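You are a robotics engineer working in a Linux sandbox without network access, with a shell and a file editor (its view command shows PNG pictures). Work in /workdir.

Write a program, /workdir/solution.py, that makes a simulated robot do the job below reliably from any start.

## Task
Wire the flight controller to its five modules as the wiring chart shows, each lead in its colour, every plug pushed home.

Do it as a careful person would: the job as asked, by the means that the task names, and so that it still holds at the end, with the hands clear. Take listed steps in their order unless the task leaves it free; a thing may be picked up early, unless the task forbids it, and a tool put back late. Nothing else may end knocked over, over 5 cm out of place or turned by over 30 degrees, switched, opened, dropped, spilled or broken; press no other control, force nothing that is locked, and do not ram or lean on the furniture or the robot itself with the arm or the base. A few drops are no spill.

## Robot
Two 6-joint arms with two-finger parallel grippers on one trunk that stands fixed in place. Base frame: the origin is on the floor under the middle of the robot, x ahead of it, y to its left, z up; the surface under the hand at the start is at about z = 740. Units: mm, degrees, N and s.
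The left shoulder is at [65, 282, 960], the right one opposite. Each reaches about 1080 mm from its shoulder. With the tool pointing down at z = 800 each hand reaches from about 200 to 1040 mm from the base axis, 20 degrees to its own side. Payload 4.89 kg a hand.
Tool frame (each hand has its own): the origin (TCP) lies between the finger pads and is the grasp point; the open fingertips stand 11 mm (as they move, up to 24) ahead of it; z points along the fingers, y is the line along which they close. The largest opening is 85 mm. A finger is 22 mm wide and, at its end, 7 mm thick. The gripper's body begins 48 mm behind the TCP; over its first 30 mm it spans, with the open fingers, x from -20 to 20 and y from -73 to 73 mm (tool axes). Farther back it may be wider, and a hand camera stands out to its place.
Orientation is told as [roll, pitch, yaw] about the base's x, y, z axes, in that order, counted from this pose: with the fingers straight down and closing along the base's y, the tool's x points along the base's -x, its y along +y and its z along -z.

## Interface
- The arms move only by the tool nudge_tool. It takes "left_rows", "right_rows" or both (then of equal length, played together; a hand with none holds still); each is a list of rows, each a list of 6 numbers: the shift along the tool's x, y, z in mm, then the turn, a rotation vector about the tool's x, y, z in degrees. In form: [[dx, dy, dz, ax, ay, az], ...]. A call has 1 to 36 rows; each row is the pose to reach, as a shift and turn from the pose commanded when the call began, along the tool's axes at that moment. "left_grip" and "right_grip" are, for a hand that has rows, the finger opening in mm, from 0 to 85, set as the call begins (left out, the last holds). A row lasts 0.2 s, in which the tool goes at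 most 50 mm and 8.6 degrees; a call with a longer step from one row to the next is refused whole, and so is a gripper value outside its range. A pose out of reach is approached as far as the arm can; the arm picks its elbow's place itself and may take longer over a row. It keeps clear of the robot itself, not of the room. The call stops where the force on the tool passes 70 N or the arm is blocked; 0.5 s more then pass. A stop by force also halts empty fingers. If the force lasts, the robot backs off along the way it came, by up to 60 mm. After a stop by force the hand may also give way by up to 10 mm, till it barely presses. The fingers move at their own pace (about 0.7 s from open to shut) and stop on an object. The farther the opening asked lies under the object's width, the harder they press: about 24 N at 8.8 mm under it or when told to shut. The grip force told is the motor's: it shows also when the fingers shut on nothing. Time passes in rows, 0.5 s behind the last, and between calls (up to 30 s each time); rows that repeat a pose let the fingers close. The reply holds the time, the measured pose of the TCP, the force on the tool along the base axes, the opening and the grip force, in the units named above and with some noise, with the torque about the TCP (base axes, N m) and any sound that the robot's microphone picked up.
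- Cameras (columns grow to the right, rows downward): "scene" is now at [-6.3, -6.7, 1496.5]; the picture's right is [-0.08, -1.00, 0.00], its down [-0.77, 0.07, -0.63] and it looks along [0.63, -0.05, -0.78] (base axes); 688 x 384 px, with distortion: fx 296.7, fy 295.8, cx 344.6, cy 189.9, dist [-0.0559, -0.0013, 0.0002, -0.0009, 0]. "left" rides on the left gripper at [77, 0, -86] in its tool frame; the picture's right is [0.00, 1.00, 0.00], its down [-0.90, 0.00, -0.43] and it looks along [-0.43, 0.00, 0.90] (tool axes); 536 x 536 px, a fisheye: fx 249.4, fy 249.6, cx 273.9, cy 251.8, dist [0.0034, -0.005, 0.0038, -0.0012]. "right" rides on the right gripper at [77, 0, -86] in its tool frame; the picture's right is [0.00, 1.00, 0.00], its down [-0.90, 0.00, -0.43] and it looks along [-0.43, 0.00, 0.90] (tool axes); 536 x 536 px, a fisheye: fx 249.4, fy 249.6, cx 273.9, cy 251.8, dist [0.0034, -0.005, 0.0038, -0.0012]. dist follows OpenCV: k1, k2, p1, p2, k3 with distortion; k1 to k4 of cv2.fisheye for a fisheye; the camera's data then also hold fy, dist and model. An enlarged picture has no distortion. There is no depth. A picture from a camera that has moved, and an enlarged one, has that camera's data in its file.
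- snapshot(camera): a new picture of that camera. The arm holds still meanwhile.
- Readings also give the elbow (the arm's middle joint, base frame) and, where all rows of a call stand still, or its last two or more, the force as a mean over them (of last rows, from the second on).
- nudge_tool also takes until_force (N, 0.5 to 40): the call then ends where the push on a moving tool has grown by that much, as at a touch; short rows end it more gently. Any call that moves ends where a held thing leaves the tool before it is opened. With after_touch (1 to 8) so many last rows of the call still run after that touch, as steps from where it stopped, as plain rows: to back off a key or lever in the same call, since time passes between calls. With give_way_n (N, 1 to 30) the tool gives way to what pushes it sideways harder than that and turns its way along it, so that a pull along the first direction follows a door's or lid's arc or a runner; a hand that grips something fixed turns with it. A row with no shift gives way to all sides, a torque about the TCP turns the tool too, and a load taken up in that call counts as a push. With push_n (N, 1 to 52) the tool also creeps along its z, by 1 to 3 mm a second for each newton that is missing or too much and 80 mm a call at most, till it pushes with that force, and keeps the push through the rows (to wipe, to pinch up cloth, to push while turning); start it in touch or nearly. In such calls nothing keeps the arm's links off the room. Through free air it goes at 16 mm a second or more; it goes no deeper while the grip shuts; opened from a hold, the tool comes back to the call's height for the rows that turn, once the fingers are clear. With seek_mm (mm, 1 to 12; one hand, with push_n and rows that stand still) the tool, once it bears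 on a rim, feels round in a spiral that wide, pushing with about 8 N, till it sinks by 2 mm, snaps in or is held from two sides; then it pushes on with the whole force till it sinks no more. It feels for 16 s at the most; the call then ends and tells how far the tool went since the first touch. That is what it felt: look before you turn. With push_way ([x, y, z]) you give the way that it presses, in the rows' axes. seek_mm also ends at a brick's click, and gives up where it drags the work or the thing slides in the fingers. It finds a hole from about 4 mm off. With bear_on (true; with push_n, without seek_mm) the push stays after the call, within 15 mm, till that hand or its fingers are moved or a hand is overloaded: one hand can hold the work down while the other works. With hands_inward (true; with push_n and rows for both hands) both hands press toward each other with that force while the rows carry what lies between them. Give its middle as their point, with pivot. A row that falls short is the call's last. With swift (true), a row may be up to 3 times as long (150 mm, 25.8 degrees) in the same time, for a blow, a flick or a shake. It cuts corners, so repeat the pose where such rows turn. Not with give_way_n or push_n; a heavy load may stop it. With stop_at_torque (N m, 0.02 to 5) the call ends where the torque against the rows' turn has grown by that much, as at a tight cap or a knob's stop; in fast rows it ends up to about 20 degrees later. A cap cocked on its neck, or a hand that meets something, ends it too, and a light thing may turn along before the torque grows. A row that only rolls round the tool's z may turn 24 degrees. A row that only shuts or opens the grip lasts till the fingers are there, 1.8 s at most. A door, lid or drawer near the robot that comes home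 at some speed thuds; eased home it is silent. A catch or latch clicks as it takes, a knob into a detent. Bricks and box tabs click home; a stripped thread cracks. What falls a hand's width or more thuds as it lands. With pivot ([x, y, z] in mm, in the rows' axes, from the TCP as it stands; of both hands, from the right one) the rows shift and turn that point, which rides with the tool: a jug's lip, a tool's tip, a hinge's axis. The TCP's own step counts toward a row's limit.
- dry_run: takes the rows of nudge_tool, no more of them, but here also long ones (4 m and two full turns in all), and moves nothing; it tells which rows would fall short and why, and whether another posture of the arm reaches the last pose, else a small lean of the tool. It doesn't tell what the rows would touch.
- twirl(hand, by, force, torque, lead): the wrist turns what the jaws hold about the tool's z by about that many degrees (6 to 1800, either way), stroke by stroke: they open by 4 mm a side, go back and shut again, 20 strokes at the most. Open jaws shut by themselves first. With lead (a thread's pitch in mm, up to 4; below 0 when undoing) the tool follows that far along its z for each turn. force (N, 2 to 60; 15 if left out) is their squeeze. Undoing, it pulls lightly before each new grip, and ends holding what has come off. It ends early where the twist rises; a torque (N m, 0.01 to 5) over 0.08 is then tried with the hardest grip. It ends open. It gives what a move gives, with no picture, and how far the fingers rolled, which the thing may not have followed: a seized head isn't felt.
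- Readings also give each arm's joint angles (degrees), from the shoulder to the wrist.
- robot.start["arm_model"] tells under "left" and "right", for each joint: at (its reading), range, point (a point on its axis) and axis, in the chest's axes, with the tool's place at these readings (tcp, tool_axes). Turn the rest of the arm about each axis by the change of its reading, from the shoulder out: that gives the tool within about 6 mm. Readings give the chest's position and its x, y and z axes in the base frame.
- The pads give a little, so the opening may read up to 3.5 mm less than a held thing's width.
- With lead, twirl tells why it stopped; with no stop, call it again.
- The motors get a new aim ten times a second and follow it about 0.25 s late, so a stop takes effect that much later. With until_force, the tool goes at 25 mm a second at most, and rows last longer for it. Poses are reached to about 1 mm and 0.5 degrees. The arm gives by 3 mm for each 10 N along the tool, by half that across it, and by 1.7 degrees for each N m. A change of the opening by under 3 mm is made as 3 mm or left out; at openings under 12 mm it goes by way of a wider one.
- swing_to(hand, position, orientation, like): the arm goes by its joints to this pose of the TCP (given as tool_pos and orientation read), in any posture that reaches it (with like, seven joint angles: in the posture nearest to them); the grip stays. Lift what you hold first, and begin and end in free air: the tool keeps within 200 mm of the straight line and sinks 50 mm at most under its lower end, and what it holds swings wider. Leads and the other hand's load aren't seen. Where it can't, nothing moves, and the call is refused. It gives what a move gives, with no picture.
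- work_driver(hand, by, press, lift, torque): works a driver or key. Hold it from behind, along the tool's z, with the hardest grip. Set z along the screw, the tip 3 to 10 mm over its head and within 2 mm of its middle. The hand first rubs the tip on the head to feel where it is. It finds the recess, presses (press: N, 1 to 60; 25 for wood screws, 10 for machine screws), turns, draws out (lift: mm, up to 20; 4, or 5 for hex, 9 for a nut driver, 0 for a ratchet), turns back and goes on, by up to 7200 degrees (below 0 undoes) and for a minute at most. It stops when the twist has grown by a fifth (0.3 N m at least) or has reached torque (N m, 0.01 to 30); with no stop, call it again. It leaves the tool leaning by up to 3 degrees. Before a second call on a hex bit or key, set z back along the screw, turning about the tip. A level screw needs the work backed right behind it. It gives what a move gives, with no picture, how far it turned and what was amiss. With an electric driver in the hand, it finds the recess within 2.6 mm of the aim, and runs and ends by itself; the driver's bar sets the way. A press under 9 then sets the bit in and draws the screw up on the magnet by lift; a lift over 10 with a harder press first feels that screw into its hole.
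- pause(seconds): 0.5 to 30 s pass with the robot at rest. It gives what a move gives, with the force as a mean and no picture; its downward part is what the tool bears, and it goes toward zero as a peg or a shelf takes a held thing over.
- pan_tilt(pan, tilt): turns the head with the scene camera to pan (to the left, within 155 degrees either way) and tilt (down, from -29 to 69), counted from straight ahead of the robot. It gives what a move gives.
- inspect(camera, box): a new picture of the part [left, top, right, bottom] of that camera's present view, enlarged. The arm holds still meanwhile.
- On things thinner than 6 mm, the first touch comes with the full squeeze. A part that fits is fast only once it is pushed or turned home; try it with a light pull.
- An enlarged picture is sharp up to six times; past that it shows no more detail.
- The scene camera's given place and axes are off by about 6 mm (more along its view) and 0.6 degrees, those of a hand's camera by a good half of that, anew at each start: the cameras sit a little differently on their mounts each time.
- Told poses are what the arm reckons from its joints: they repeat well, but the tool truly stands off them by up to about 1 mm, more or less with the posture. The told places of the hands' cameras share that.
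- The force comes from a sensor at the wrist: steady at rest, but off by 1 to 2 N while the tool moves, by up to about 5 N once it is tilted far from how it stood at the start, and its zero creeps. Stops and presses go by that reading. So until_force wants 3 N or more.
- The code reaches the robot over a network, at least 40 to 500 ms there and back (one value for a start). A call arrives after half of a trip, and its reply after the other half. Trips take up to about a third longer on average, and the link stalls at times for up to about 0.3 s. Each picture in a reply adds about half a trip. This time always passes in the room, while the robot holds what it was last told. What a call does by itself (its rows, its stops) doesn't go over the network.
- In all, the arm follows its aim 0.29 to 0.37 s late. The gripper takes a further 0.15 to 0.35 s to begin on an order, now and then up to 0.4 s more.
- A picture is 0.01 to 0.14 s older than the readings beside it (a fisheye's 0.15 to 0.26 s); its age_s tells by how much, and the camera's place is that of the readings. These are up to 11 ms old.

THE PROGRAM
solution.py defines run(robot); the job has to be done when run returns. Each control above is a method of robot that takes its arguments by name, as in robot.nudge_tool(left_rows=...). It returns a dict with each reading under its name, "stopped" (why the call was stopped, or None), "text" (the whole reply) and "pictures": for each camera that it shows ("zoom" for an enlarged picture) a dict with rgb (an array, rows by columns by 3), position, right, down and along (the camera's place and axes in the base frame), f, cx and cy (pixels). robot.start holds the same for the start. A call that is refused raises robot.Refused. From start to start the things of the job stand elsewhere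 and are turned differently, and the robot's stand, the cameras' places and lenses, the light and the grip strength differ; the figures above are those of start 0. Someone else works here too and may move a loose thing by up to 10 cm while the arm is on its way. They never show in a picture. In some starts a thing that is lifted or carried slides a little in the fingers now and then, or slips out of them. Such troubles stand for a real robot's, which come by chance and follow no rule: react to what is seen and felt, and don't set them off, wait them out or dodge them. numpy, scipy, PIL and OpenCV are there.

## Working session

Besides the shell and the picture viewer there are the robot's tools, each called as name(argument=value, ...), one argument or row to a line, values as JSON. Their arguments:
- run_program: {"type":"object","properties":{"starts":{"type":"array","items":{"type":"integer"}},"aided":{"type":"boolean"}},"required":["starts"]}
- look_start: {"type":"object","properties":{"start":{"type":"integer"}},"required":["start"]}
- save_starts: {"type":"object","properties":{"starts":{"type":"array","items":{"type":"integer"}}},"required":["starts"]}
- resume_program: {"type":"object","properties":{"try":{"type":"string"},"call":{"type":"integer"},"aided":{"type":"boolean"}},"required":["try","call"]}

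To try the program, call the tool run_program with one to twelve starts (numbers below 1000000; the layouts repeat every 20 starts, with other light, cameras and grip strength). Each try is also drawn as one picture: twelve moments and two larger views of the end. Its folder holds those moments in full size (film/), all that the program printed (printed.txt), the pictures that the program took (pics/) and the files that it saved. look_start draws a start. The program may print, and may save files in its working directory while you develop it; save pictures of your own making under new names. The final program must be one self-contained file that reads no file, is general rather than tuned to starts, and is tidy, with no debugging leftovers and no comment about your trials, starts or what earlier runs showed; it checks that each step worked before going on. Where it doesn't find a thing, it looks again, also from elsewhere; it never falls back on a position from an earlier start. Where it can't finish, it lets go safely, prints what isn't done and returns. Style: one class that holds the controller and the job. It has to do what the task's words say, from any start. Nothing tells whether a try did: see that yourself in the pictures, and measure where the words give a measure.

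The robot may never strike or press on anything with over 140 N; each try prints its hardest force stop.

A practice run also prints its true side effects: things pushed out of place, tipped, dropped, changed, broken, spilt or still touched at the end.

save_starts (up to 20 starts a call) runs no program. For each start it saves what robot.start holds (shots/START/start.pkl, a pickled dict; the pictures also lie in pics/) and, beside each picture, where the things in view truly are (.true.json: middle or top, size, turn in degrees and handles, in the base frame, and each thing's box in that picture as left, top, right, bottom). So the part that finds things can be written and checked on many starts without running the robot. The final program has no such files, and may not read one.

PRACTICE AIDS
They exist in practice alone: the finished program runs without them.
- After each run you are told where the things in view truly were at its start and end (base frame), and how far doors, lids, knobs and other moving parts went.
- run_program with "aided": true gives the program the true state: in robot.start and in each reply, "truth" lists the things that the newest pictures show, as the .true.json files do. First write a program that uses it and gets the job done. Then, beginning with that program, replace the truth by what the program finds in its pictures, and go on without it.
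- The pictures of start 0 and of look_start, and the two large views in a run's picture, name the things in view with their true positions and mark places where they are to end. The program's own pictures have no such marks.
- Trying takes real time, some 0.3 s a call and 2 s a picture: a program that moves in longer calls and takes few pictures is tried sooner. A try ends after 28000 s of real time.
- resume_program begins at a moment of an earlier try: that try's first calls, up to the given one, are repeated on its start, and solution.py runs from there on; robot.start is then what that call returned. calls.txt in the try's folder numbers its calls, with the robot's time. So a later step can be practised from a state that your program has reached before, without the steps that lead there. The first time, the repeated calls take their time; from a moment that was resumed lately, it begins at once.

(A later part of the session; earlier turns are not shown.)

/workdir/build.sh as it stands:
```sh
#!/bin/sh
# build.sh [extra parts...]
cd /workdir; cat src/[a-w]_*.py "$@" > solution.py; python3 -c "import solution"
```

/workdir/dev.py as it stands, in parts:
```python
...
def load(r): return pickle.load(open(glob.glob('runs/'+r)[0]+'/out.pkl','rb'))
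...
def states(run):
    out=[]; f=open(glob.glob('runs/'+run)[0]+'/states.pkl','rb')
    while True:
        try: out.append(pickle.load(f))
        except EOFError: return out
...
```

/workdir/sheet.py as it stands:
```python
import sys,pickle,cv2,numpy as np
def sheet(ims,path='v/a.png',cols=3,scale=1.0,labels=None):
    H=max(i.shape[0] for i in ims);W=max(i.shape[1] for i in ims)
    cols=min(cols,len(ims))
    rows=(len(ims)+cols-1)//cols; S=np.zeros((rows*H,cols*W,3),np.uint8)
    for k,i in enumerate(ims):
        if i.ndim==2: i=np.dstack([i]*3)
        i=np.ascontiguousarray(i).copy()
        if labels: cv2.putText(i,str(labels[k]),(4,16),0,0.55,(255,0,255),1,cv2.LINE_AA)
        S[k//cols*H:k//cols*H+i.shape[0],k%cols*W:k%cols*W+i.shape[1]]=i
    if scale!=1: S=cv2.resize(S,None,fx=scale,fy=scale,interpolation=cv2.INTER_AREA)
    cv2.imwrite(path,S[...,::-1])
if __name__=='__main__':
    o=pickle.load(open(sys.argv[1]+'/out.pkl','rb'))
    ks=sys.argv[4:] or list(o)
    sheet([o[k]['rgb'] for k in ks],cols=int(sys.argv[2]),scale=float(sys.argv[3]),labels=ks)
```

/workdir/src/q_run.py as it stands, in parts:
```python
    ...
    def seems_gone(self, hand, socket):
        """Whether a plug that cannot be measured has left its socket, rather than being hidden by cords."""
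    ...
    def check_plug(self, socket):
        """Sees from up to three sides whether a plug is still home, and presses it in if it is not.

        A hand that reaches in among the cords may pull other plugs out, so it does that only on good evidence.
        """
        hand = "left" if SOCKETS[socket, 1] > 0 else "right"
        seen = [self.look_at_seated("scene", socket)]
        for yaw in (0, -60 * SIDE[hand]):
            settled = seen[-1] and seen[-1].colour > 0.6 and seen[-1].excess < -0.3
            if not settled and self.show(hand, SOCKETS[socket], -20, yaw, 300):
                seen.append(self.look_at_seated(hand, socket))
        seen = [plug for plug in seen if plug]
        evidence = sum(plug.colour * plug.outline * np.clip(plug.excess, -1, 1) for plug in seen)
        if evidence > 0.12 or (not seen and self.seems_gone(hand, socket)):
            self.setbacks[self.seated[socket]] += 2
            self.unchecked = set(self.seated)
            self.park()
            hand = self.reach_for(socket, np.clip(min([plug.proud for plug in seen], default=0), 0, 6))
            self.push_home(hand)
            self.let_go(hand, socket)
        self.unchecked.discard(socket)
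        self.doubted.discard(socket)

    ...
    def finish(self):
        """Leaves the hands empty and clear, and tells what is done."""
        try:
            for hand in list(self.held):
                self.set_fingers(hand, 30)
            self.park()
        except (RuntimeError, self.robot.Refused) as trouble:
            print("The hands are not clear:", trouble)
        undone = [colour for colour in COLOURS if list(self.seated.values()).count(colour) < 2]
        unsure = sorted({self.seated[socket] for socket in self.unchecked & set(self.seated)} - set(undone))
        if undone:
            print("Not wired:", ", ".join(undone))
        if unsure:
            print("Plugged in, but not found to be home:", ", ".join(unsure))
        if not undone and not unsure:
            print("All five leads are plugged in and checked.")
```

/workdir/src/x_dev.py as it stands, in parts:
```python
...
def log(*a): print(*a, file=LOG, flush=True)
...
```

```bash
cd /workdir && grep -n "FAULT\|!!!\|off_home\|pop\|seated" runs/024_start222/log.txt | cut -c1-170 | tail -60; cat fits.py sock.py
```

```text
262:   look seated left red ('col 1.00 out 0.23', 'off', array([ 0. , -0.1, -0.2]), 'turn 0.4')
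263:   off_home 7 -0.05
280:   look seated right red ('col 1.00 out 0.24', 'off', array([ 0.9,  0.3, -1.2]), 'turn 1.6')
281:   off_home 0 -0.68
285:   look seated scene red ('col 1.00 out 0.28', 'off', array([ 0.2,  0.3, -0.3]), 'turn 0.8')
286:   off_home 7 -0.08
300:FAULT carry3
304:!!! RuntimeError('a plug slipped out of the fingers')
316:!!! RuntimeError('the fingers did not close on the plug')
329:!!! RuntimeError('the fingers did not close on the plug')
401:   look seated left blue ('col 1.00 out 0.24', 'off', array([ 0.4, -0.3, -0.4]), 'turn 1.1')
402:   off_home 6 -0.06
419:   look seated right blue ('col 0.73 out 0.15', 'off', array([ 0.3, -1. , -1.2]), 'turn 2.2')
420:   off_home 3 -0.51
466:   look seated right white ('col 0.50 out 0.23', 'off', array([ 0.5, -0.4, -0.5]), 'turn 0.4')
467:   off_home 8 -0.41
483:   look seated left white ('col 0.58 out 0.27', 'off', array([-0.3,  0.4, -0.8]), 'turn 0.5')
484:   off_home 4 -0.61
519:FAULT slipholder
522:!!! RuntimeError('a plug slipped out of the fingers')
559:   look seated left yellow ('col 1.00 out 0.25', 'off', array([ 0.3, -0.1, -0.4]), 'turn 1.2')
560:   off_home 5 0.01
577:   look seated right yellow ('col 1.00 out 0.22', 'off', array([ 0.5,  0.4, -0.9]), 'turn 1.5')
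578:   off_home 1 -0.35
622:FAULT proud1
627:1349.0 creep<let_go r 2 [ 618.9 -204.7  815.1] [  0.  -34.4  60. ] F [ 1.9 -1.9 -0.4] gap 12.9 ['heard: pop']
631:   look seated right green None
632:   off_home 9 None
648:   look seated left green ('col 1.00 out 0.23', 'off', array([ 0.3,  0.4, -0.8]), 'turn 0.9')
649:   off_home 2 -0.48
653:   look seated scene red None
654:   off_home 7 None
656:   look seated right red ('col 1.00 out 0.15', 'off', array([-1.3, -0.4, -1.1]), 'turn 2.5')
657:   off_home 7 -0.24
660:   look seated scene red ('col 1.00 out 0.26', 'off', array([ 0.1,  0.1, -0.2]), 'turn 2.8')
661:   off_home 0 0.74
663:   look seated scene blue ('col 1.00 out 0.28', 'off', array([ 0.3,  0.1, -0.3]), 'turn 0.9')
664:   off_home 6 -0.04
666:   look seated scene blue ('col 0.93 out 0.18', 'off', array([-0. , -0.1, -0.3]), 'turn 0.2')
667:   off_home 3 -0.27
669:   look seated scene white ('col 0.60 out 0.20', 'off', array([-0.8,  0.8, -1.3]), 'turn 2.4')
670:   off_home 8 -0.44
672:   look seated right white ('col 0.45 out 0.18', 'off', array([-1.1,  0.7, -1.5]), 'turn 2.4')
673:   off_home 8 -0.66
675:   look seated right white ('col 0.50 out 0.19', 'off', array([-0.5, -1. , -0.8]), 'turn 1.8')
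676:   off_home 8 -0.14
679:   look seated scene white ('col 0.84 out 0.34', 'off', array([ 0.4,  0.1, -0.6]), 'turn 1.3')
680:   off_home 4 -0.16
682:   look seated scene yellow ('col 1.00 out 0.29', 'off', array([-0. ,  0.5, -0.5]), 'turn 0.6')
683:   off_home 5 -0.32
685:   look seated scene yellow ('col 1.00 out 0.29', 'off', array([ 0.2,  0.3, -2.3]), 'turn 1.2')
686:   off_home 1 -1.91
688:   look seated scene green ('col 0.31 out 0.15', 'off', array([-0.2,  0.3, -2.2]), 'turn 0.5')
689:   off_home 9 -2.04
691:   look seated right green None
692:   off_home 9 None
694:   look seated right green None
695:   off_home 9 None
698:   look seated scene green ('col 1.00 out 0.28', 'off', array([ 0.7, -0.4, -0.7]), 'turn 1.7')
699:   off_home 2 -0.16
exec(open('dev.py').read())
# python3 fits.py run i,j,k|a:b [size] [cols] -> looks with fit (green) and guess (red)
R=recs(sys.argv[1]); idx=range(*map(int,sys.argv[2].split(':'))) if ':' in sys.argv[2] else map(int,sys.argv[2].split(','))
size=int(sys.argv[3]) if len(sys.argv)>3 else 300
ims=[];L=[]
for i in idx:
    r=R[i]
    if 'fit' not in r: continue
    v=V(r); im=v.rgb.copy()
    g=project(v,[r['guess'].tip,r['guess'].tip+46*r['guess'].axis]).astype(np.int32); cv2.polylines(im,[g],False,(255,0,0),1)
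    if r['fit']:
        for l in plug_pixels(v,r['fit'].tip[None],r['fit'].axis[None],PLUG.lines)[0]: cv2.polylines(im,[(l*16).astype(np.int32)],False,(0,255,0),1,cv2.LINE_AA,4)
    ims.append(cv2.resize(im,(size,size),interpolation=cv2.INTER_AREA)); L.append('%d %s '%(i,r['kind'][:5])+('%.2f %.2f'%(r['fit'].colour,r['fit'].outline) if r['fit'] else 'None'))
sheet(ims,cols=int(sys.argv[4]) if len(sys.argv)>4 else 1500//size,labels=L)
exec(open('dev.py').read())
# python3 sock.py run:socket,... [scale] -> hover + seated pictures at a socket
ims=[];L=[]
for a in sys.argv[1].split(','):
    d,k=a.split(':')
    for r in recs(d,['held','seated']):
        dist=np.linalg.norm((r['guess'].tip-r['origin']-SOCKETS)[:,:2],axis=1)
        if dist.min()<20 and dist.argmin()==int(k) and r['guess'].tip[2]<820:
            v=V(r); im=v.rgb.copy()
            if r['camera']=='scene':
                c=project(v,r['guess'].tip+[0,0,23]).astype(int); im=im[max(c[1]-70,0):c[1]+70,max(c[0]-70,0):c[0]+70]
            ims.append(cv2.resize(im,(400,400),interpolation=cv2.INTER_AREA)); L.append(r['id']+r['kind'])
sheet(ims,cols=int(sys.argv[3]) if len(sys.argv)>3 else 3,labels=L,scale=float(sys.argv[2]) if len(sys.argv)>2 else 1)
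```

```bash
cd /workdir && grep -n "FAULT\|!!!\|off_home 7\|off_home 0\|pop\|{" runs/024_start228/log.txt | cut -c1-170 | head -60; python3 sock.py '024_start228:7' 1 4
```

```text
11:{'red': 'slipholder', 'blue': 'none', 'white': 'proud2', 'yellow': 'carry1', 'green': 'come1'}
44:FAULT slipholder
47:!!! RuntimeError('a plug slipped out of the fingers')
86:   off_home 0 -0.35
103:   off_home 7 0.05
175:   off_home 0 1.03
178:   off_home 7 1.71
181:   off_home 7 0.24
184:   off_home 7 0.75
251:FAULT proud2
256: 627.3 creep<let_go l 2 [627.6  27.6 814.1] [  0.3 -36.2  -0.2] F [ 2.7 -1.5 -0.1] gap 12.8 ['heard: pop']
264:   off_home 0 0.88
267:   off_home 7 2.07
270:   off_home 7 None
273:   off_home 7 1.92
298:!!! RuntimeError('a plug has left its socket')
320:!!! RuntimeError('a move was stopped: stopped in row 1 (right hand): the held thing left the tool; the commanded pose is now the measured one')
342: 829.8 creep<pull_out r 11 [715.4  22.3 836.7] [  0.1 -35.1  30. ] F [1.1 1.3 0.4] gap 13.3 ['heard: pop']
385:!!! RuntimeError('its other plug does not hang free')
545:FAULT come1
548:!!! RuntimeError('a plug slipped out of the fingers')
570:1427.8 creep<pull_out r 11 [718.6 -53.3 836.9] [  0.2 -35.3  59.8] F [0.9 1.3 1.2] gap 12.8 ['heard: pop']
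657:FAULT carry1
661:!!! RuntimeError('a plug slipped out of the fingers')
731:   off_home 0 1.42
734:   off_home 0 1.56
737:   off_home 0 2.7
749:   off_home 0 0.11
754:   off_home 7 None
757:   off_home 7 None
760:   off_home 7 None
```

View /workdir/v/a.png

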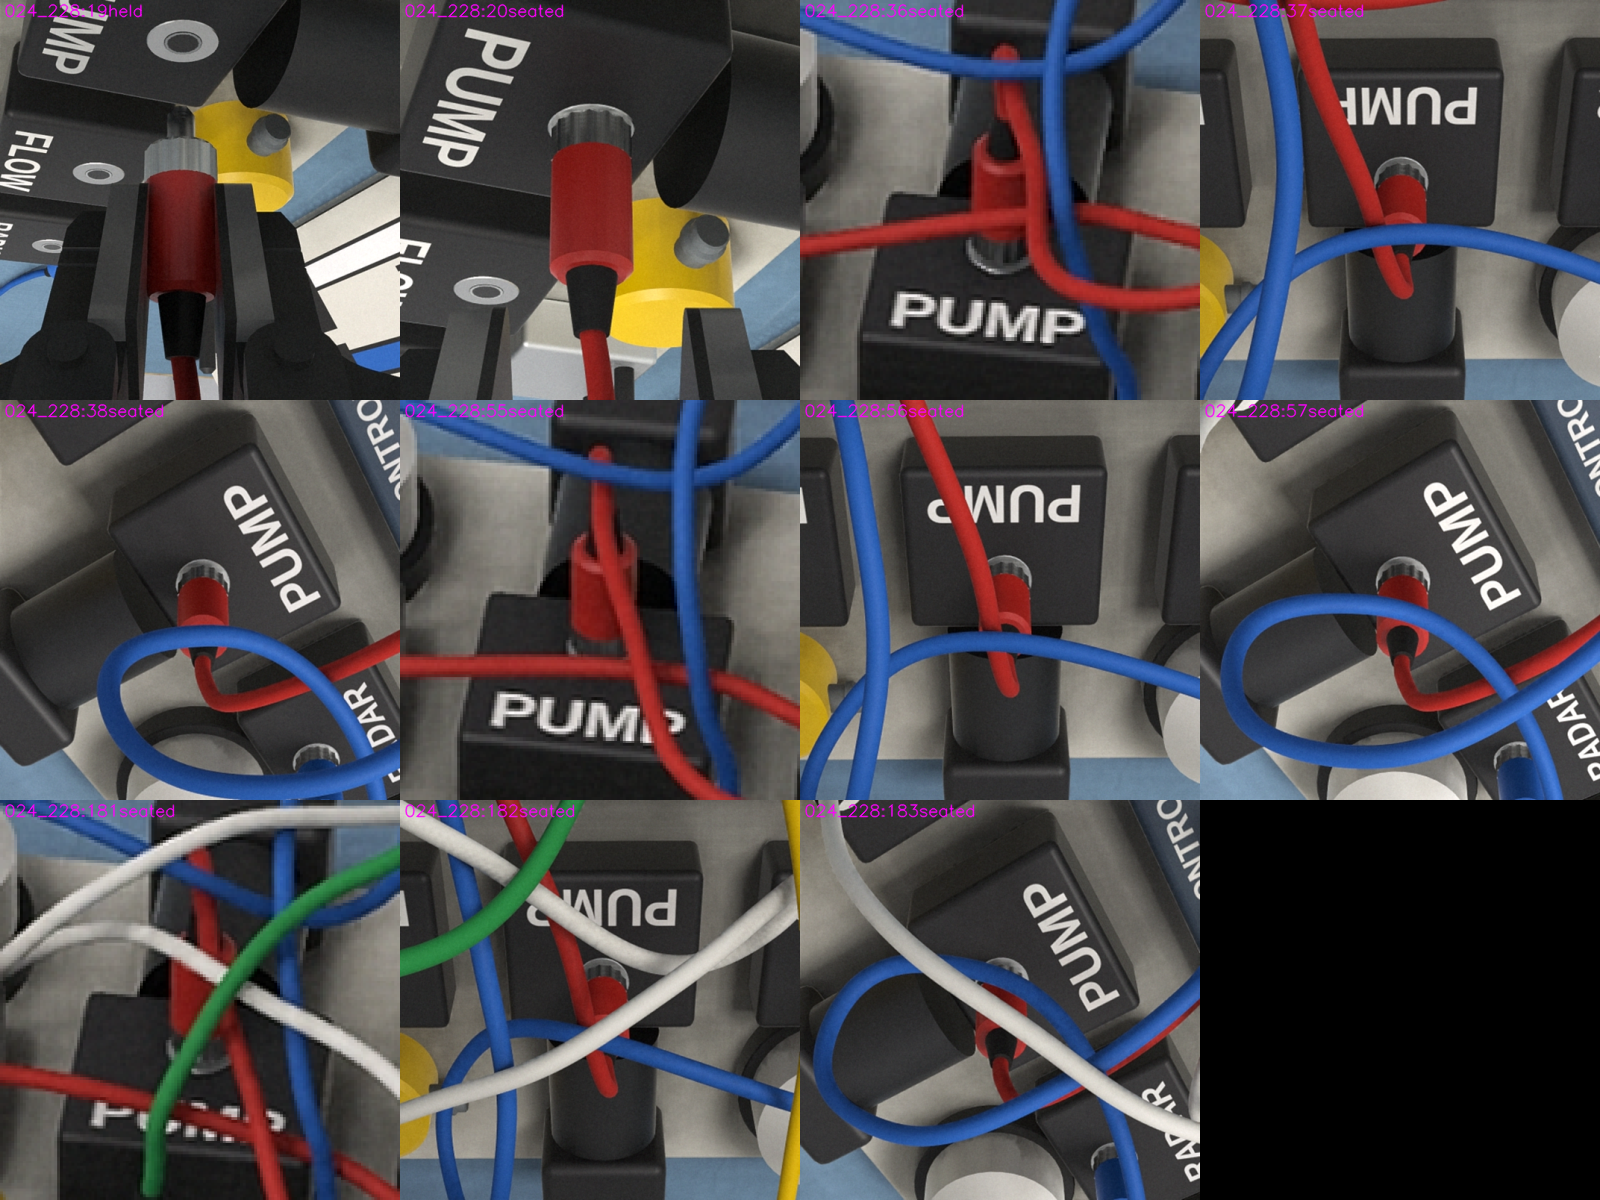

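```bash
cd /workdir && sed -n 138,186p runs/024_start228/log.txt | cut -c1-190; sed -n 262,276p runs/024_start228/log.txt | cut -c1-190
```

```text
 378.4 glide<bring l 14 [721.  180.9 830.4] [  0.  -35.2 -69.9] F [ 1.4 -1.2 -1.8] gap 13.3 
 378.4 glide<bring r 14 [ 708.8  102.8 1069.6] [   0.    55.1 -109.8] F [0.9 1.2 2.1] gap 12.8 
   look held left blue ('col 1.00 out 0.30', 'off', array([-0.1,  0.4,  0.1]), 'turn 0.2')
 381.6 glide<plug_in l 4 [721.2 180.  820.6] [  0.  -35.2 -69.9] F [ 0.1 -0.2 -1.3] gap 13.3 
 383.5 creep<push_home l 4 [720.6 180.9 814.3] [  0.  -35.4 -70. ] F [-0.9 -0.7  5.7] gap 13.3 
 385.1 creep<push_home l 2 [720.5 180.9 812.5] [  0.1 -35.5 -70. ] F [-1.3 -0.8  8.6] gap 13.3 
 386.7 creep<push_home l 2 [720.7 181.1 811.6] [  0.1 -35.6 -70.1] F [-2.4 -0.3 12.3] gap 13.3 
 388.2 creep<push_home l 2 [720.4 180.9 807.4] [  0.1 -35.5 -70.1] F [-2.1 -0.8  8.7] gap 13.3 ['heard: snap']
 389.8 creep<push_home l 2 [720.4 180.8 807.4] [  0.1 -35.4 -70. ] F [-0.7 -0.7  3.1] gap 13.3 
 392.3 set_fingers<let_go l 3 [720.4 180.8 807.5] [  0.1 -35.2 -70. ] F [ 0.8 -0.5 -1.4] gap 22.0 
 395.9 creep<let_go l 12 [711.  207.6 845.9] [  0.1 -35.3 -70. ] F [ 1.5 -1.2 -1.9] gap 22.0 
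   look seated left blue ('col 1.00 out 0.25', 'off', array([-0.4,  0.1, -0.3]), 'turn 0.1')
   off_home 6 -0.29
 402.5 creep<let_go l 22 [702.3 231.3 945.4] [  0.1 -35.2 -70. ] F [ 1.5 -1.  -1.6] gap 22.0 
STEP 137 blue ['right'] [0, 6, 7]
 408.2 glide<park l 23 [ 450.2  449.7 1059.9] [ 0.2 -0.1  0. ] F [-0.2 -0.6 -0.4] gap 22.0 
 413.4 glide<bring r 20 [ 616.8   71.9 1003.7] [  0.  -14.5 -25.3] F [0.6 0.4 0.6] gap 12.8 
 418.4 glide<bring r 20 [588.8  63.2 965.6] [ -0.1 -34.9   0.1] F [1.5 0.2 0.4] gap 12.8 
 422.4 glide<bring r 14 [629.   63.2 829.4] [  0.  -35.3   0.1] F [ 0.7  1.  -0.3] gap 12.8 
   look held right blue ('col 0.92 out 0.28', 'off', array([-0.1, -0.4, -0.3]), 'turn 0.3')
 425.5 glide<plug_in r 4 [629.1  63.4 819.6] [ -0.1 -34.8   0.1] F [1.3 1.1 0.8] gap 12.8 
 427.5 creep<push_home r 4 [629.   63.2 814. ] [ -0.1 -35.1   0. ] F [-0.4  0.4  6.5] gap 12.8 
 429.2 creep<push_home r 2 [628.9  63.3 812.4] [ -0.1 -35.2   0. ] F [-0.1 -0.1  8.7] gap 12.8 
 430.7 creep<push_home r 2 [628.6  63.2 811.2] [  0.  -35.5   0. ] F [-1.1 -0.8 12.5] gap 12.8 
 432.4 creep<push_home r 2 [629.4  63.6 806.8] [ -0.1 -35.4   0. ] F [ 0.4 -0.1 10.6] gap 12.8 ['heard: snap']
 433.9 creep<push_home r 2 [629.5  63.6 806.8] [ -0.1 -35.3   0. ] F [0.7 0.  7.1] gap 12.8 
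 436.4 set_fingers<let_go r 3 [629.4  63.6 806.8] [ -0.1 -35.4   0. ] F [1.1 0.7 0.8] gap 21.5 
 439.8 creep<let_go r 11 [600.7  63.3 844.8] [  0.  -35.1   0. ] F [3.3 1.7 0. ] gap 21.5 
   look seated right blue ('col 0.86 out 0.17', 'off', array([-0.6,  0.1, -1.3]), 'turn 0.9')
   off_home 3 -0.97
 444.6 creep<let_go r 22 [589.3  63.1 895. ] [ -0.1 -35.1   0. ] F [ 4.   0.9 -0.3] gap 21.2 ['stopped in row 13 (right hand): the force on the tool change']
 446.6 set_fingers<let_go r 3 [587.6  63.9 894.7] [ -0.1 -35.1   0. ] F [1.5 0.5 0.2] gap 11.3 
 449.7 creep<let_go r 21 [573.1  64.2 914.8] [  0.  -35.1   0. ] F [ 3.2  2.  -1. ] gap 11.3 ['stopped in row 11 (right hand): the force on the tool change']
STEP 154 blue [] [0, 3, 6, 7]
 451.9 set_fingers<park r 3 [574.3  64.4 914.2] [  0.2 -35.2   0. ] F [ 3.7  3.2 -1.4] gap 23.5 
 457.6 glide<park r 23 [ 449.6 -450.5 1060.2] [0.2 0.2 0.2] F [0.1 0.8 0.3] gap 24.1 
   look seated scene red ('col 1.00 out 0.27', 'off', array([0.7, 0.1, 0.2]), 'turn 2.4')
   off_home 0 1.03
STEP 157 blue [] [0, 3, 6, 7]
   look seated scene red ('col 0.89 out 0.18', 'off', array([0.4, 0.1, 1.3]), 'turn 1.4')
   off_home 7 1.71
 465.2 glide<show r 21 [681.8  98.6 983.8] [ -0.1 -19.9   0. ] F [ 0.4 -0.1 -0.2] gap 60.0 
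   look seated right red ('col 0.40 out 0.15', 'off', array([-1.5, -0.3, -1. ]), 'turn 3.6')
   off_home 7 0.24
 471.4 glide<show r 14 [702.4  62.  983.7] [ -0.1 -19.9  59.8] F [0.8 0.5 0.5] gap 60.0 
   look seated right red ('col 0.50 out 0.15', 'off', array([-0.8, -0.7,  0.2]), 'turn 1.7')
   off_home 7 0.75
STEP 163 blue [] [0, 3, 6, 7]
 478.7 glide<park r 25 [ 449.4 -450.1 1059.9] [0.1 0.3 0.2] F [ 0.7  0.9 -0.2] gap 60.0 
 645.2 glide<park l 20 [ 450.8  448.6 1061.2] [ 0.2 -0.3 -0.2] F [ 0.8 -0.8 -0.3] gap 21.5 
   look seated scene red ('col 1.00 out 0.26', 'off', array([0.5, 0.2, 0.3]), 'turn 1.6')
   off_home 0 0.88
STEP 228 white [] [0, 3, 4, 6, 7, 8]
   look seated scene red ('col 0.47 out 0.17', 'off', array([0.3, 0.1, 1.8]), 'turn 0.8')
   off_home 7 2.07
 653.0 glide<show r 21 [682.1  99.2 983. ] [ -0.1 -19.6  -0.2] F [ 0.8 -0.2  0.2] gap 59.7 
   look seated right red None
   off_home 7 None
 659.1 glide<show r 14 [702.9  63.5 983.5] [  0.  -20.1  59.8] F [1.  1.1 1. ] gap 59.7 
   look seated right red ('col 0.65 out 0.15', 'off', array([-1.6, -1.8,  0.9]), 'turn 3.2')
   off_home 7 1.92
STEP 235 white [] [0, 3, 4, 6, 7, 8]
 667.8 glide<park r 25 [ 450.3 -449.9 1059.5] [0.  0.1 0. ] F [0.6 0.8 0.2] gap 59.7 
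   look seated scene blue ('col 1.00 out 0.29', 'off', array([0.6, 0.2, 0.1]), 'turn 1.6')
```

```bash
cd /workdir && ls shots | head -30; python3 - <<'E'
import json,glob
f=sorted(glob.glob('shots/*/pics/*scene.true.json'))[0]
T=json.load(open(f))
for t in (T if isinstance(T,list) else T.get('things',T)): print(str(t)[:260])
E
cat runs/0{15,16,17,18,22,23}_*/printed.txt | grep "lead in work" | sed 's/.*lead in work: //' | sort | uniq -c | sort -rn
```

```text
0
1
10
11
12
13
14
15
16
17
18
19
2
3
4
5
6
7
8
9
{'name': 'red lead', 'centre': [445.0, -399.0, 743.0], 'corners': [[400.0, -456.0, 742.0], [432.0, -470.0, 742.0], [504.0, -331.0, 746.0], [465.0, -312.0, 746.0]], 'top_z': 746.0, 'box': [433, 203, 488, 231]}
{'name': 'red plug', 'centre': [475.0, -291.0, 746.0], 'size': [14.0, 14.0, 46.0], 'yaw': -27.0, 'tilt': 90, 'foot_top_z': [737.0, 756.0], 'box': [417, 209, 433, 216]}
{'name': 'red plug', 'centre': [514.0, -311.0, 746.0], 'size': [14.0, 14.0, 46.0], 'yaw': -27.0, 'tilt': 90, 'foot_top_z': [737.0, 756.0], 'box': [420, 199, 436, 204]}
{'name': 'yellow lead', 'centre': [700.0, 336.0, 743.0], 'corners': [[664.0, 253.0, 746.0], [707.0, 246.0, 746.0], [727.0, 403.0, 742.0], [700.0, 412.0, 742.0]], 'top_z': 746.0, 'box': [204, 167, 253, 181]}
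{'name': 'yellow plug', 'centre': [660.0, 231.0, 746.0], 'size': [14.0, 14.0, 46.0], 'yaw': -10.0, 'tilt': 90, 'foot_top_z': [737.0, 756.0], 'box': [249, 177, 263, 182]}
{'name': 'yellow plug', 'centre': [704.0, 224.0, 746.0], 'size': [14.0, 14.0, 46.0], 'yaw': -10.0, 'tilt': 90, 'foot_top_z': [737.0, 756.0], 'box': [253, 168, 266, 173]}
{'name': 'green lead', 'centre': [547.0, 286.0, 743.0], 'corners': [[524.0, 352.0, 742.0], [524.0, 199.0, 746.0], [568.0, 198.0, 746.0], [558.0, 357.0, 742.0]], 'top_z': 746.0, 'box': [210, 200, 263, 220]}
{'name': 'green plug', 'centre': [523.0, 176.0, 746.0], 'size': [14.0, 14.0, 46.0], 'yaw': -1.0, 'tilt': 90, 'foot_top_z': [737.0, 756.0], 'box': [262, 210, 277, 215]}
{'name': 'green plug', 'centre': [567.0, 176.0, 746.0], 'size': [14.0, 14.0, 46.0], 'yaw': -1.0, 'tilt': 90, 'foot_top_z': [737.0, 756.0], 'box': [263, 199, 278, 203]}
{'name': 'blue lead', 'centre': [804.0, -372.0, 743.0], 'corners': [[763.0, -293.0, 746.0], [802.0, -443.0, 742.0], [832.0, -440.0, 742.0], [805.0, -282.0, 746.0]], 'top_z': 746.0, 'box': [399, 132, 441, 148]}
{'name': 'blue plug', 'centre': [757.0, -270.0, 746.0], 'size': [14.0, 14.0, 46.0], 'yaw': 14.0, 'tilt': 90, 'foot_top_z': [737.0, 756.0], 'box': [393, 146, 405, 152]}
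{'name': 'blue plug', 'centre': [800.0, -260.0, 746.0], 'size': [14.0, 14.0, 46.0], 'yaw': 14.0, 'tilt': 90, 'foot_top_z': [737.0, 756.0], 'box': [388, 138, 399, 144]}
{'name': 'white lead', 'centre': [778.0, 322.0, 743.0], 'corners': [[741.0, 381.0, 742.0], [775.0, 232.0, 746.0], [818.0, 242.0, 746.0], [773.0, 394.0, 742.0]], 'top_z': 746.0, 'box': [212, 148, 258, 168]}
{'name': 'white plug', 'centre': [780.0, 210.0, 746.0], 'size': [14.0, 14.0, 46.0], 'yaw': 12.0, 'tilt': 90, 'foot_top_z': [737.0, 756.0], 'box': [258, 152, 272, 156]}
{'name': 'white plug', 'centre': [823.0, 220.0, 746.0], 'size': [14.0, 14.0, 46.0], 'yaw': 12.0, 'tilt': 90, 'foot_top_z': [737.0, 756.0], 'box': [256, 144, 270, 149]}
     25 a plug slipped out of the fingers
     22 the fingers came down on something
     13 a move fell short
     11 a plug sits too askew in the fingers
     10 something is in the way of the fingers
      9 a plug has left its socket
      6 the plug did not go right home
      5 the plug does not show in the fingers
      4 its other plug does not hang free
      3 the plug no longer lies where it was seen
      3 the hanging plug has moved
      3 a plug was loose
      2 the plug has turned in the fingers
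      2 the plug does not go in
      2 it lies nowhere that a hand can take it
      1 the fingers did not close on the plug
      1 a move was stopped: stopped in row 9 (left hand): the force on the tool passed its limit at 78 N (the readings are from after the stop) (hand on the other arm); the commanded pose is now the measured one
      1 a move was stopped: stopped in row 6 (right hand): the held thing left the tool; the commanded pose is now the measured one
      1 a move was stopped: stopped in row 15 (left hand): the held thing left the tool; the commanded pose is now the measured one
      1 a move was stopped: stopped in row 1 (right hand): the held thing left the tool; the commanded pose is now the measured one
```

```bash
cd /workdir && cat > t48.py <<'E'
exec(open('dev.py').read())
import re
for d in sorted(glob.glob('runs/02[1-4]_*')):
    S={n:s for n,s in states(d[5:])}
    blocks=open(d+'/log.txt').read().split('STEP ')[1:]
    for b in blocks:
        n=int(b.split()[0]); L=b.split('\n')
        idx=[i for i,l in enumerate(L) if 'look seated scene' in l]
        if not idx: continue
        seen=[];sock=None
        for i,l in enumerate(L):
            if 'take_seated' in l or 'reach_for' in l: break
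            if 'off_home' in l:
                sock=int(l.split()[1]); e=l.split()[2]
                if e!='None':
                    m=re.search(r'col ([\d.]+) out ([\d.]+)',L[i-1]); seen.append((float(m[1])*float(m[2]),float(e)-1.35))
        W=sum(w for w,e in seen); E=sum(w*np.clip(e,-1,1) for w,e in seen); db=sock in S[n]['doubted']
        if E>0 or W<0.08: print(d[5:],n,'socket',sock,'doubted' if db else '-','W %.2f E %.2f'%(W,E),'REACHED' if 'reach_for' in b else '')
E
python3 t48.py
```

```text
021_start161 360 socket 1 - W 0.00 E 0.00 REACHED
021_start162 159 socket 3 doubted W 0.00 E 0.00 REACHED
021_start163 145 socket 7 doubted W 0.00 E 0.00 REACHED
021_start163 255 socket 3 doubted W 0.00 E 0.00 REACHED
021_start165 241 socket 1 doubted W 0.00 E 0.00 REACHED
021_start165 509 socket 9 - W 0.00 E 0.00 REACHED
021_start165 611 socket 3 doubted W 0.00 E 0.00 REACHED
021_start167 80 socket 7 doubted W 0.00 E 0.00 REACHED
021_start167 445 socket 3 - W 0.00 E 0.00 REACHED
021_start167 546 socket 0 doubted W 0.22 E 0.01 
021_start167 548 socket 7 doubted W 0.00 E 0.00 REACHED
021_start168 502 socket 7 - W 0.00 E 0.00 REACHED
021_start170 481 socket 8 - W 0.00 E 0.00 REACHED
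021_start170 585 socket 9 doubted W 0.00 E 0.00 REACHED
021_start171 290 socket 1 doubted W 0.00 E 0.00 REACHED
021_start172 441 socket 7 - W 0.00 E 0.00 REACHED
021_start174 297 socket 9 doubted W 0.00 E 0.00 REACHED
021_start174 311 socket 9 doubted W 0.00 E 0.00 REACHED
021_start174 563 socket 6 - W 0.09 E 0.09 REACHED
021_start174 583 socket 5 - W 0.31 E 0.04 
022_start181 299 socket 7 - W 0.00 E 0.00 REACHED
022_start184 296 socket 7 - W 0.08 E -0.06 
022_start185 416 socket 7 - W 0.09 E 0.06 REACHED
022_start185 544 socket 6 doubted W 0.00 E 0.00 REACHED
022_start185 696 socket 0 doubted W 0.00 E 0.00 REACHED
022_start185 711 socket 8 doubted W 0.00 E 0.00 REACHED
022_start185 768 socket 4 doubted W 0.00 E 0.00 REACHED
022_start185 907 socket 9 doubted W 0.75 E 0.47 REACHED
022_start185 929 socket 2 doubted W 0.00 E 0.00 REACHED
022_start185 1022 socket 3 doubted W 0.29 E 0.15 REACHED
022_start185 1092 socket 2 doubted W 0.00 E 0.00 REACHED
022_start186 295 socket 7 - W 0.00 E 0.00 REACHED
022_start186 364 socket 4 doubted W 0.00 E 0.00 REACHED
022_start186 457 socket 9 doubted W 0.00 E 0.00 REACHED
022_start186 652 socket 7 doubted W 0.17 E 0.06 REACHED
022_start188 322 socket 7 - W 0.12 E 0.03 REACHED
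022_start188 542 socket 2 doubted W 0.00 E 0.00 REACHED
022_start188 597 socket 7 doubted W 0.23 E 0.23 REACHED
022_start188 627 socket 4 - W 0.75 E 0.75 REACHED
022_start188 678 socket 7 - W 0.17 E 0.17 REACHED
022_start188 697 socket 3 - W 0.70 E 0.54 REACHED
022_start190 340 socket 7 - W 0.07 E -0.07 
022_start192 331 socket 7 - W 0.00 E 0.00 REACHED
023_start213 298 socket 7 - W 0.00 E 0.00 
023_start216 300 socket 7 - W 0.06 E -0.06 
024_start220 197 socket 7 doubted W 0.00 E 0.00 REACHED
024_start220 286 socket 3 doubted W 0.00 E 0.00 REACHED
024_start220 392 socket 4 doubted W 0.00 E 0.00 REACHED
024_start222 79 socket 7 doubted W 0.00 E 0.00 REACHED
024_start222 597 socket 9 doubted W 0.05 E -0.05 
024_start224 259 socket 4 doubted W 0.00 E 0.00 REACHED
024_start224 273 socket 4 doubted W 0.00 E 0.00 REACHED
024_start224 287 socket 4 doubted W 0.00 E 0.00 REACHED
024_start224 301 socket 4 doubted W 0.00 E 0.00 REACHED
024_start224 479 socket 3 - W 0.61 E 0.21 REACHED
024_start226 532 socket 9 doubted W 0.00 E 0.00 REACHED
024_start228 228 socket 7 doubted W 0.18 E 0.11 
024_start228 239 socket 4 doubted W 0.00 E 0.00 REACHED
024_start228 661 socket 0 - W 0.73 E 0.31 REACHED
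024_start228 679 socket 7 - W 0.00 E 0.00 
024_start230 336 socket 4 doubted W 0.00 E 0.00 REACHED
024_start230 350 socket 4 doubted W 0.00 E 0.00 REACHED
024_start230 364 socket 4 doubted W 0.00 E 0.00 REACHED
024_start230 378 socket 4 doubted W 0.00 E 0.00 REACHED
024_start232 346 socket 4 doubted W 0.00 E 0.00 REACHED
024_start232 440 socket 4 doubted W 0.00 E 0.00 REACHED
024_start232 535 socket 9 doubted W 0.00 E 0.00 REACHED
024_start232 637 socket 3 doubted W 0.00 E 0.00 REACHED
024_start234 157 socket 3 doubted W 0.00 E 0.00 REACHED
```

```bash
cd /workdir && python3 - <<'E'
p='src/q_run.py'; s=open(p).read()
old=s[s.index("        seen = [plug for plug in seen if plug]\n"):s.index("            self.setbacks[self.seated[socket]] += 2")]
new='''        seen = [plug for plug in seen if plug]
        weights = np.array([plug.colour * plug.outline for plug in seen])
        proud = weights @ np.clip([plug.excess for plug in seen], -1, 1) > (0.04 if socket in self.doubted else 0.12)
        gone = weights.sum() < 0.06 and self.seems_gone(hand, socket)
        if gone and [other for other, _ in self.awkward].count(socket) > 1:  # no hand gets there to feel for it
            del self.seated[socket]
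        elif gone or proud:
'''
open(p,'w').write(s.replace(old,new))
E
sed -n 14,45p src/q_run.py; ./build.sh; awk 'length>120' solution.py | wc -l; wc -l solution.py; python3 -m pyflakes solution.py 2>&1 | head; python3 t34.py 1 2 | tail -5; md5sum solution.py
```

```text
            return shown < 0.42
        return shown < 0.05 and socket_rim(view, self.from_board(SOCKETS[socket]), 1.5) is not None

    def check_plug(self, socket):
        """Sees from up to three sides whether a plug is still home, and presses it in if it is not.

        A hand that reaches in among the cords may pull other plugs out, so it does that only on good evidence.
        """
        hand = "left" if SOCKETS[socket, 1] > 0 else "right"
        seen = [self.look_at_seated("scene", socket)]
        for yaw in (0, -60 * SIDE[hand]):
            settled = seen[-1] and seen[-1].colour > 0.6 and seen[-1].excess < -0.3
            if not settled and self.show(hand, SOCKETS[socket], -20, yaw, 300):
                seen.append(self.look_at_seated(hand, socket))
        seen = [plug for plug in seen if plug]
        weights = np.array([plug.colour * plug.outline for plug in seen])
        proud = weights @ np.clip([plug.excess for plug in seen], -1, 1) > (0.04 if socket in self.doubted else 0.12)
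        gone = weights.sum() < 0.06 and self.seems_gone(hand, socket)
        if gone and [other for other, _ in self.awkward].count(socket) > 1:  # no hand gets there to feel for it
            del self.seated[socket]
        elif gone or proud:
            self.setbacks[self.seated[socket]] += 2
            self.unchecked = set(self.seated)
            self.park()
            hand = self.reach_for(socket, np.clip(min([plug.proud for plug in seen], default=0), 0, 6))
            self.push_home(hand)
            self.let_go(hand, socket)
        self.unchecked.discard(socket)
        self.doubted.discard(socket)

    def step(self):
        """Does the next thing that the state of the job calls for; False when there is none."""
0
1449 solution.py
python3.13: No module named pyflakes
23 Counter({'style0': 17, 'style2': 5, 'a plug sits too askew in the fingers10.0': 2, 'style1': 1, 'no grasp': 1})
a0c1d420271ae9e57a19f945e7001623  solution.py
```

```bash
cd /workdir && sed -i 's/All five leads are plugged in and checked\./All five leads are plugged in./' src/q_run.py && ./build.sh && md5sum solution.py && grep -n "open(\|pickle\|truth\|print(" solution.py
```

```text
24e3ba86ccc2ee7669873ee0c8b02a7b  solution.py
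1423:                print(f"{self.lead or 'no'} lead in work: {trouble}")
1437:            print("The hands are not clear:", trouble)
1441:            print("Not wired:", ", ".join(undone))
1443:            print("Plugged in, but not found to be home:", ", ".join(unsure))
1445:            print("All five leads are plugged in.")
```

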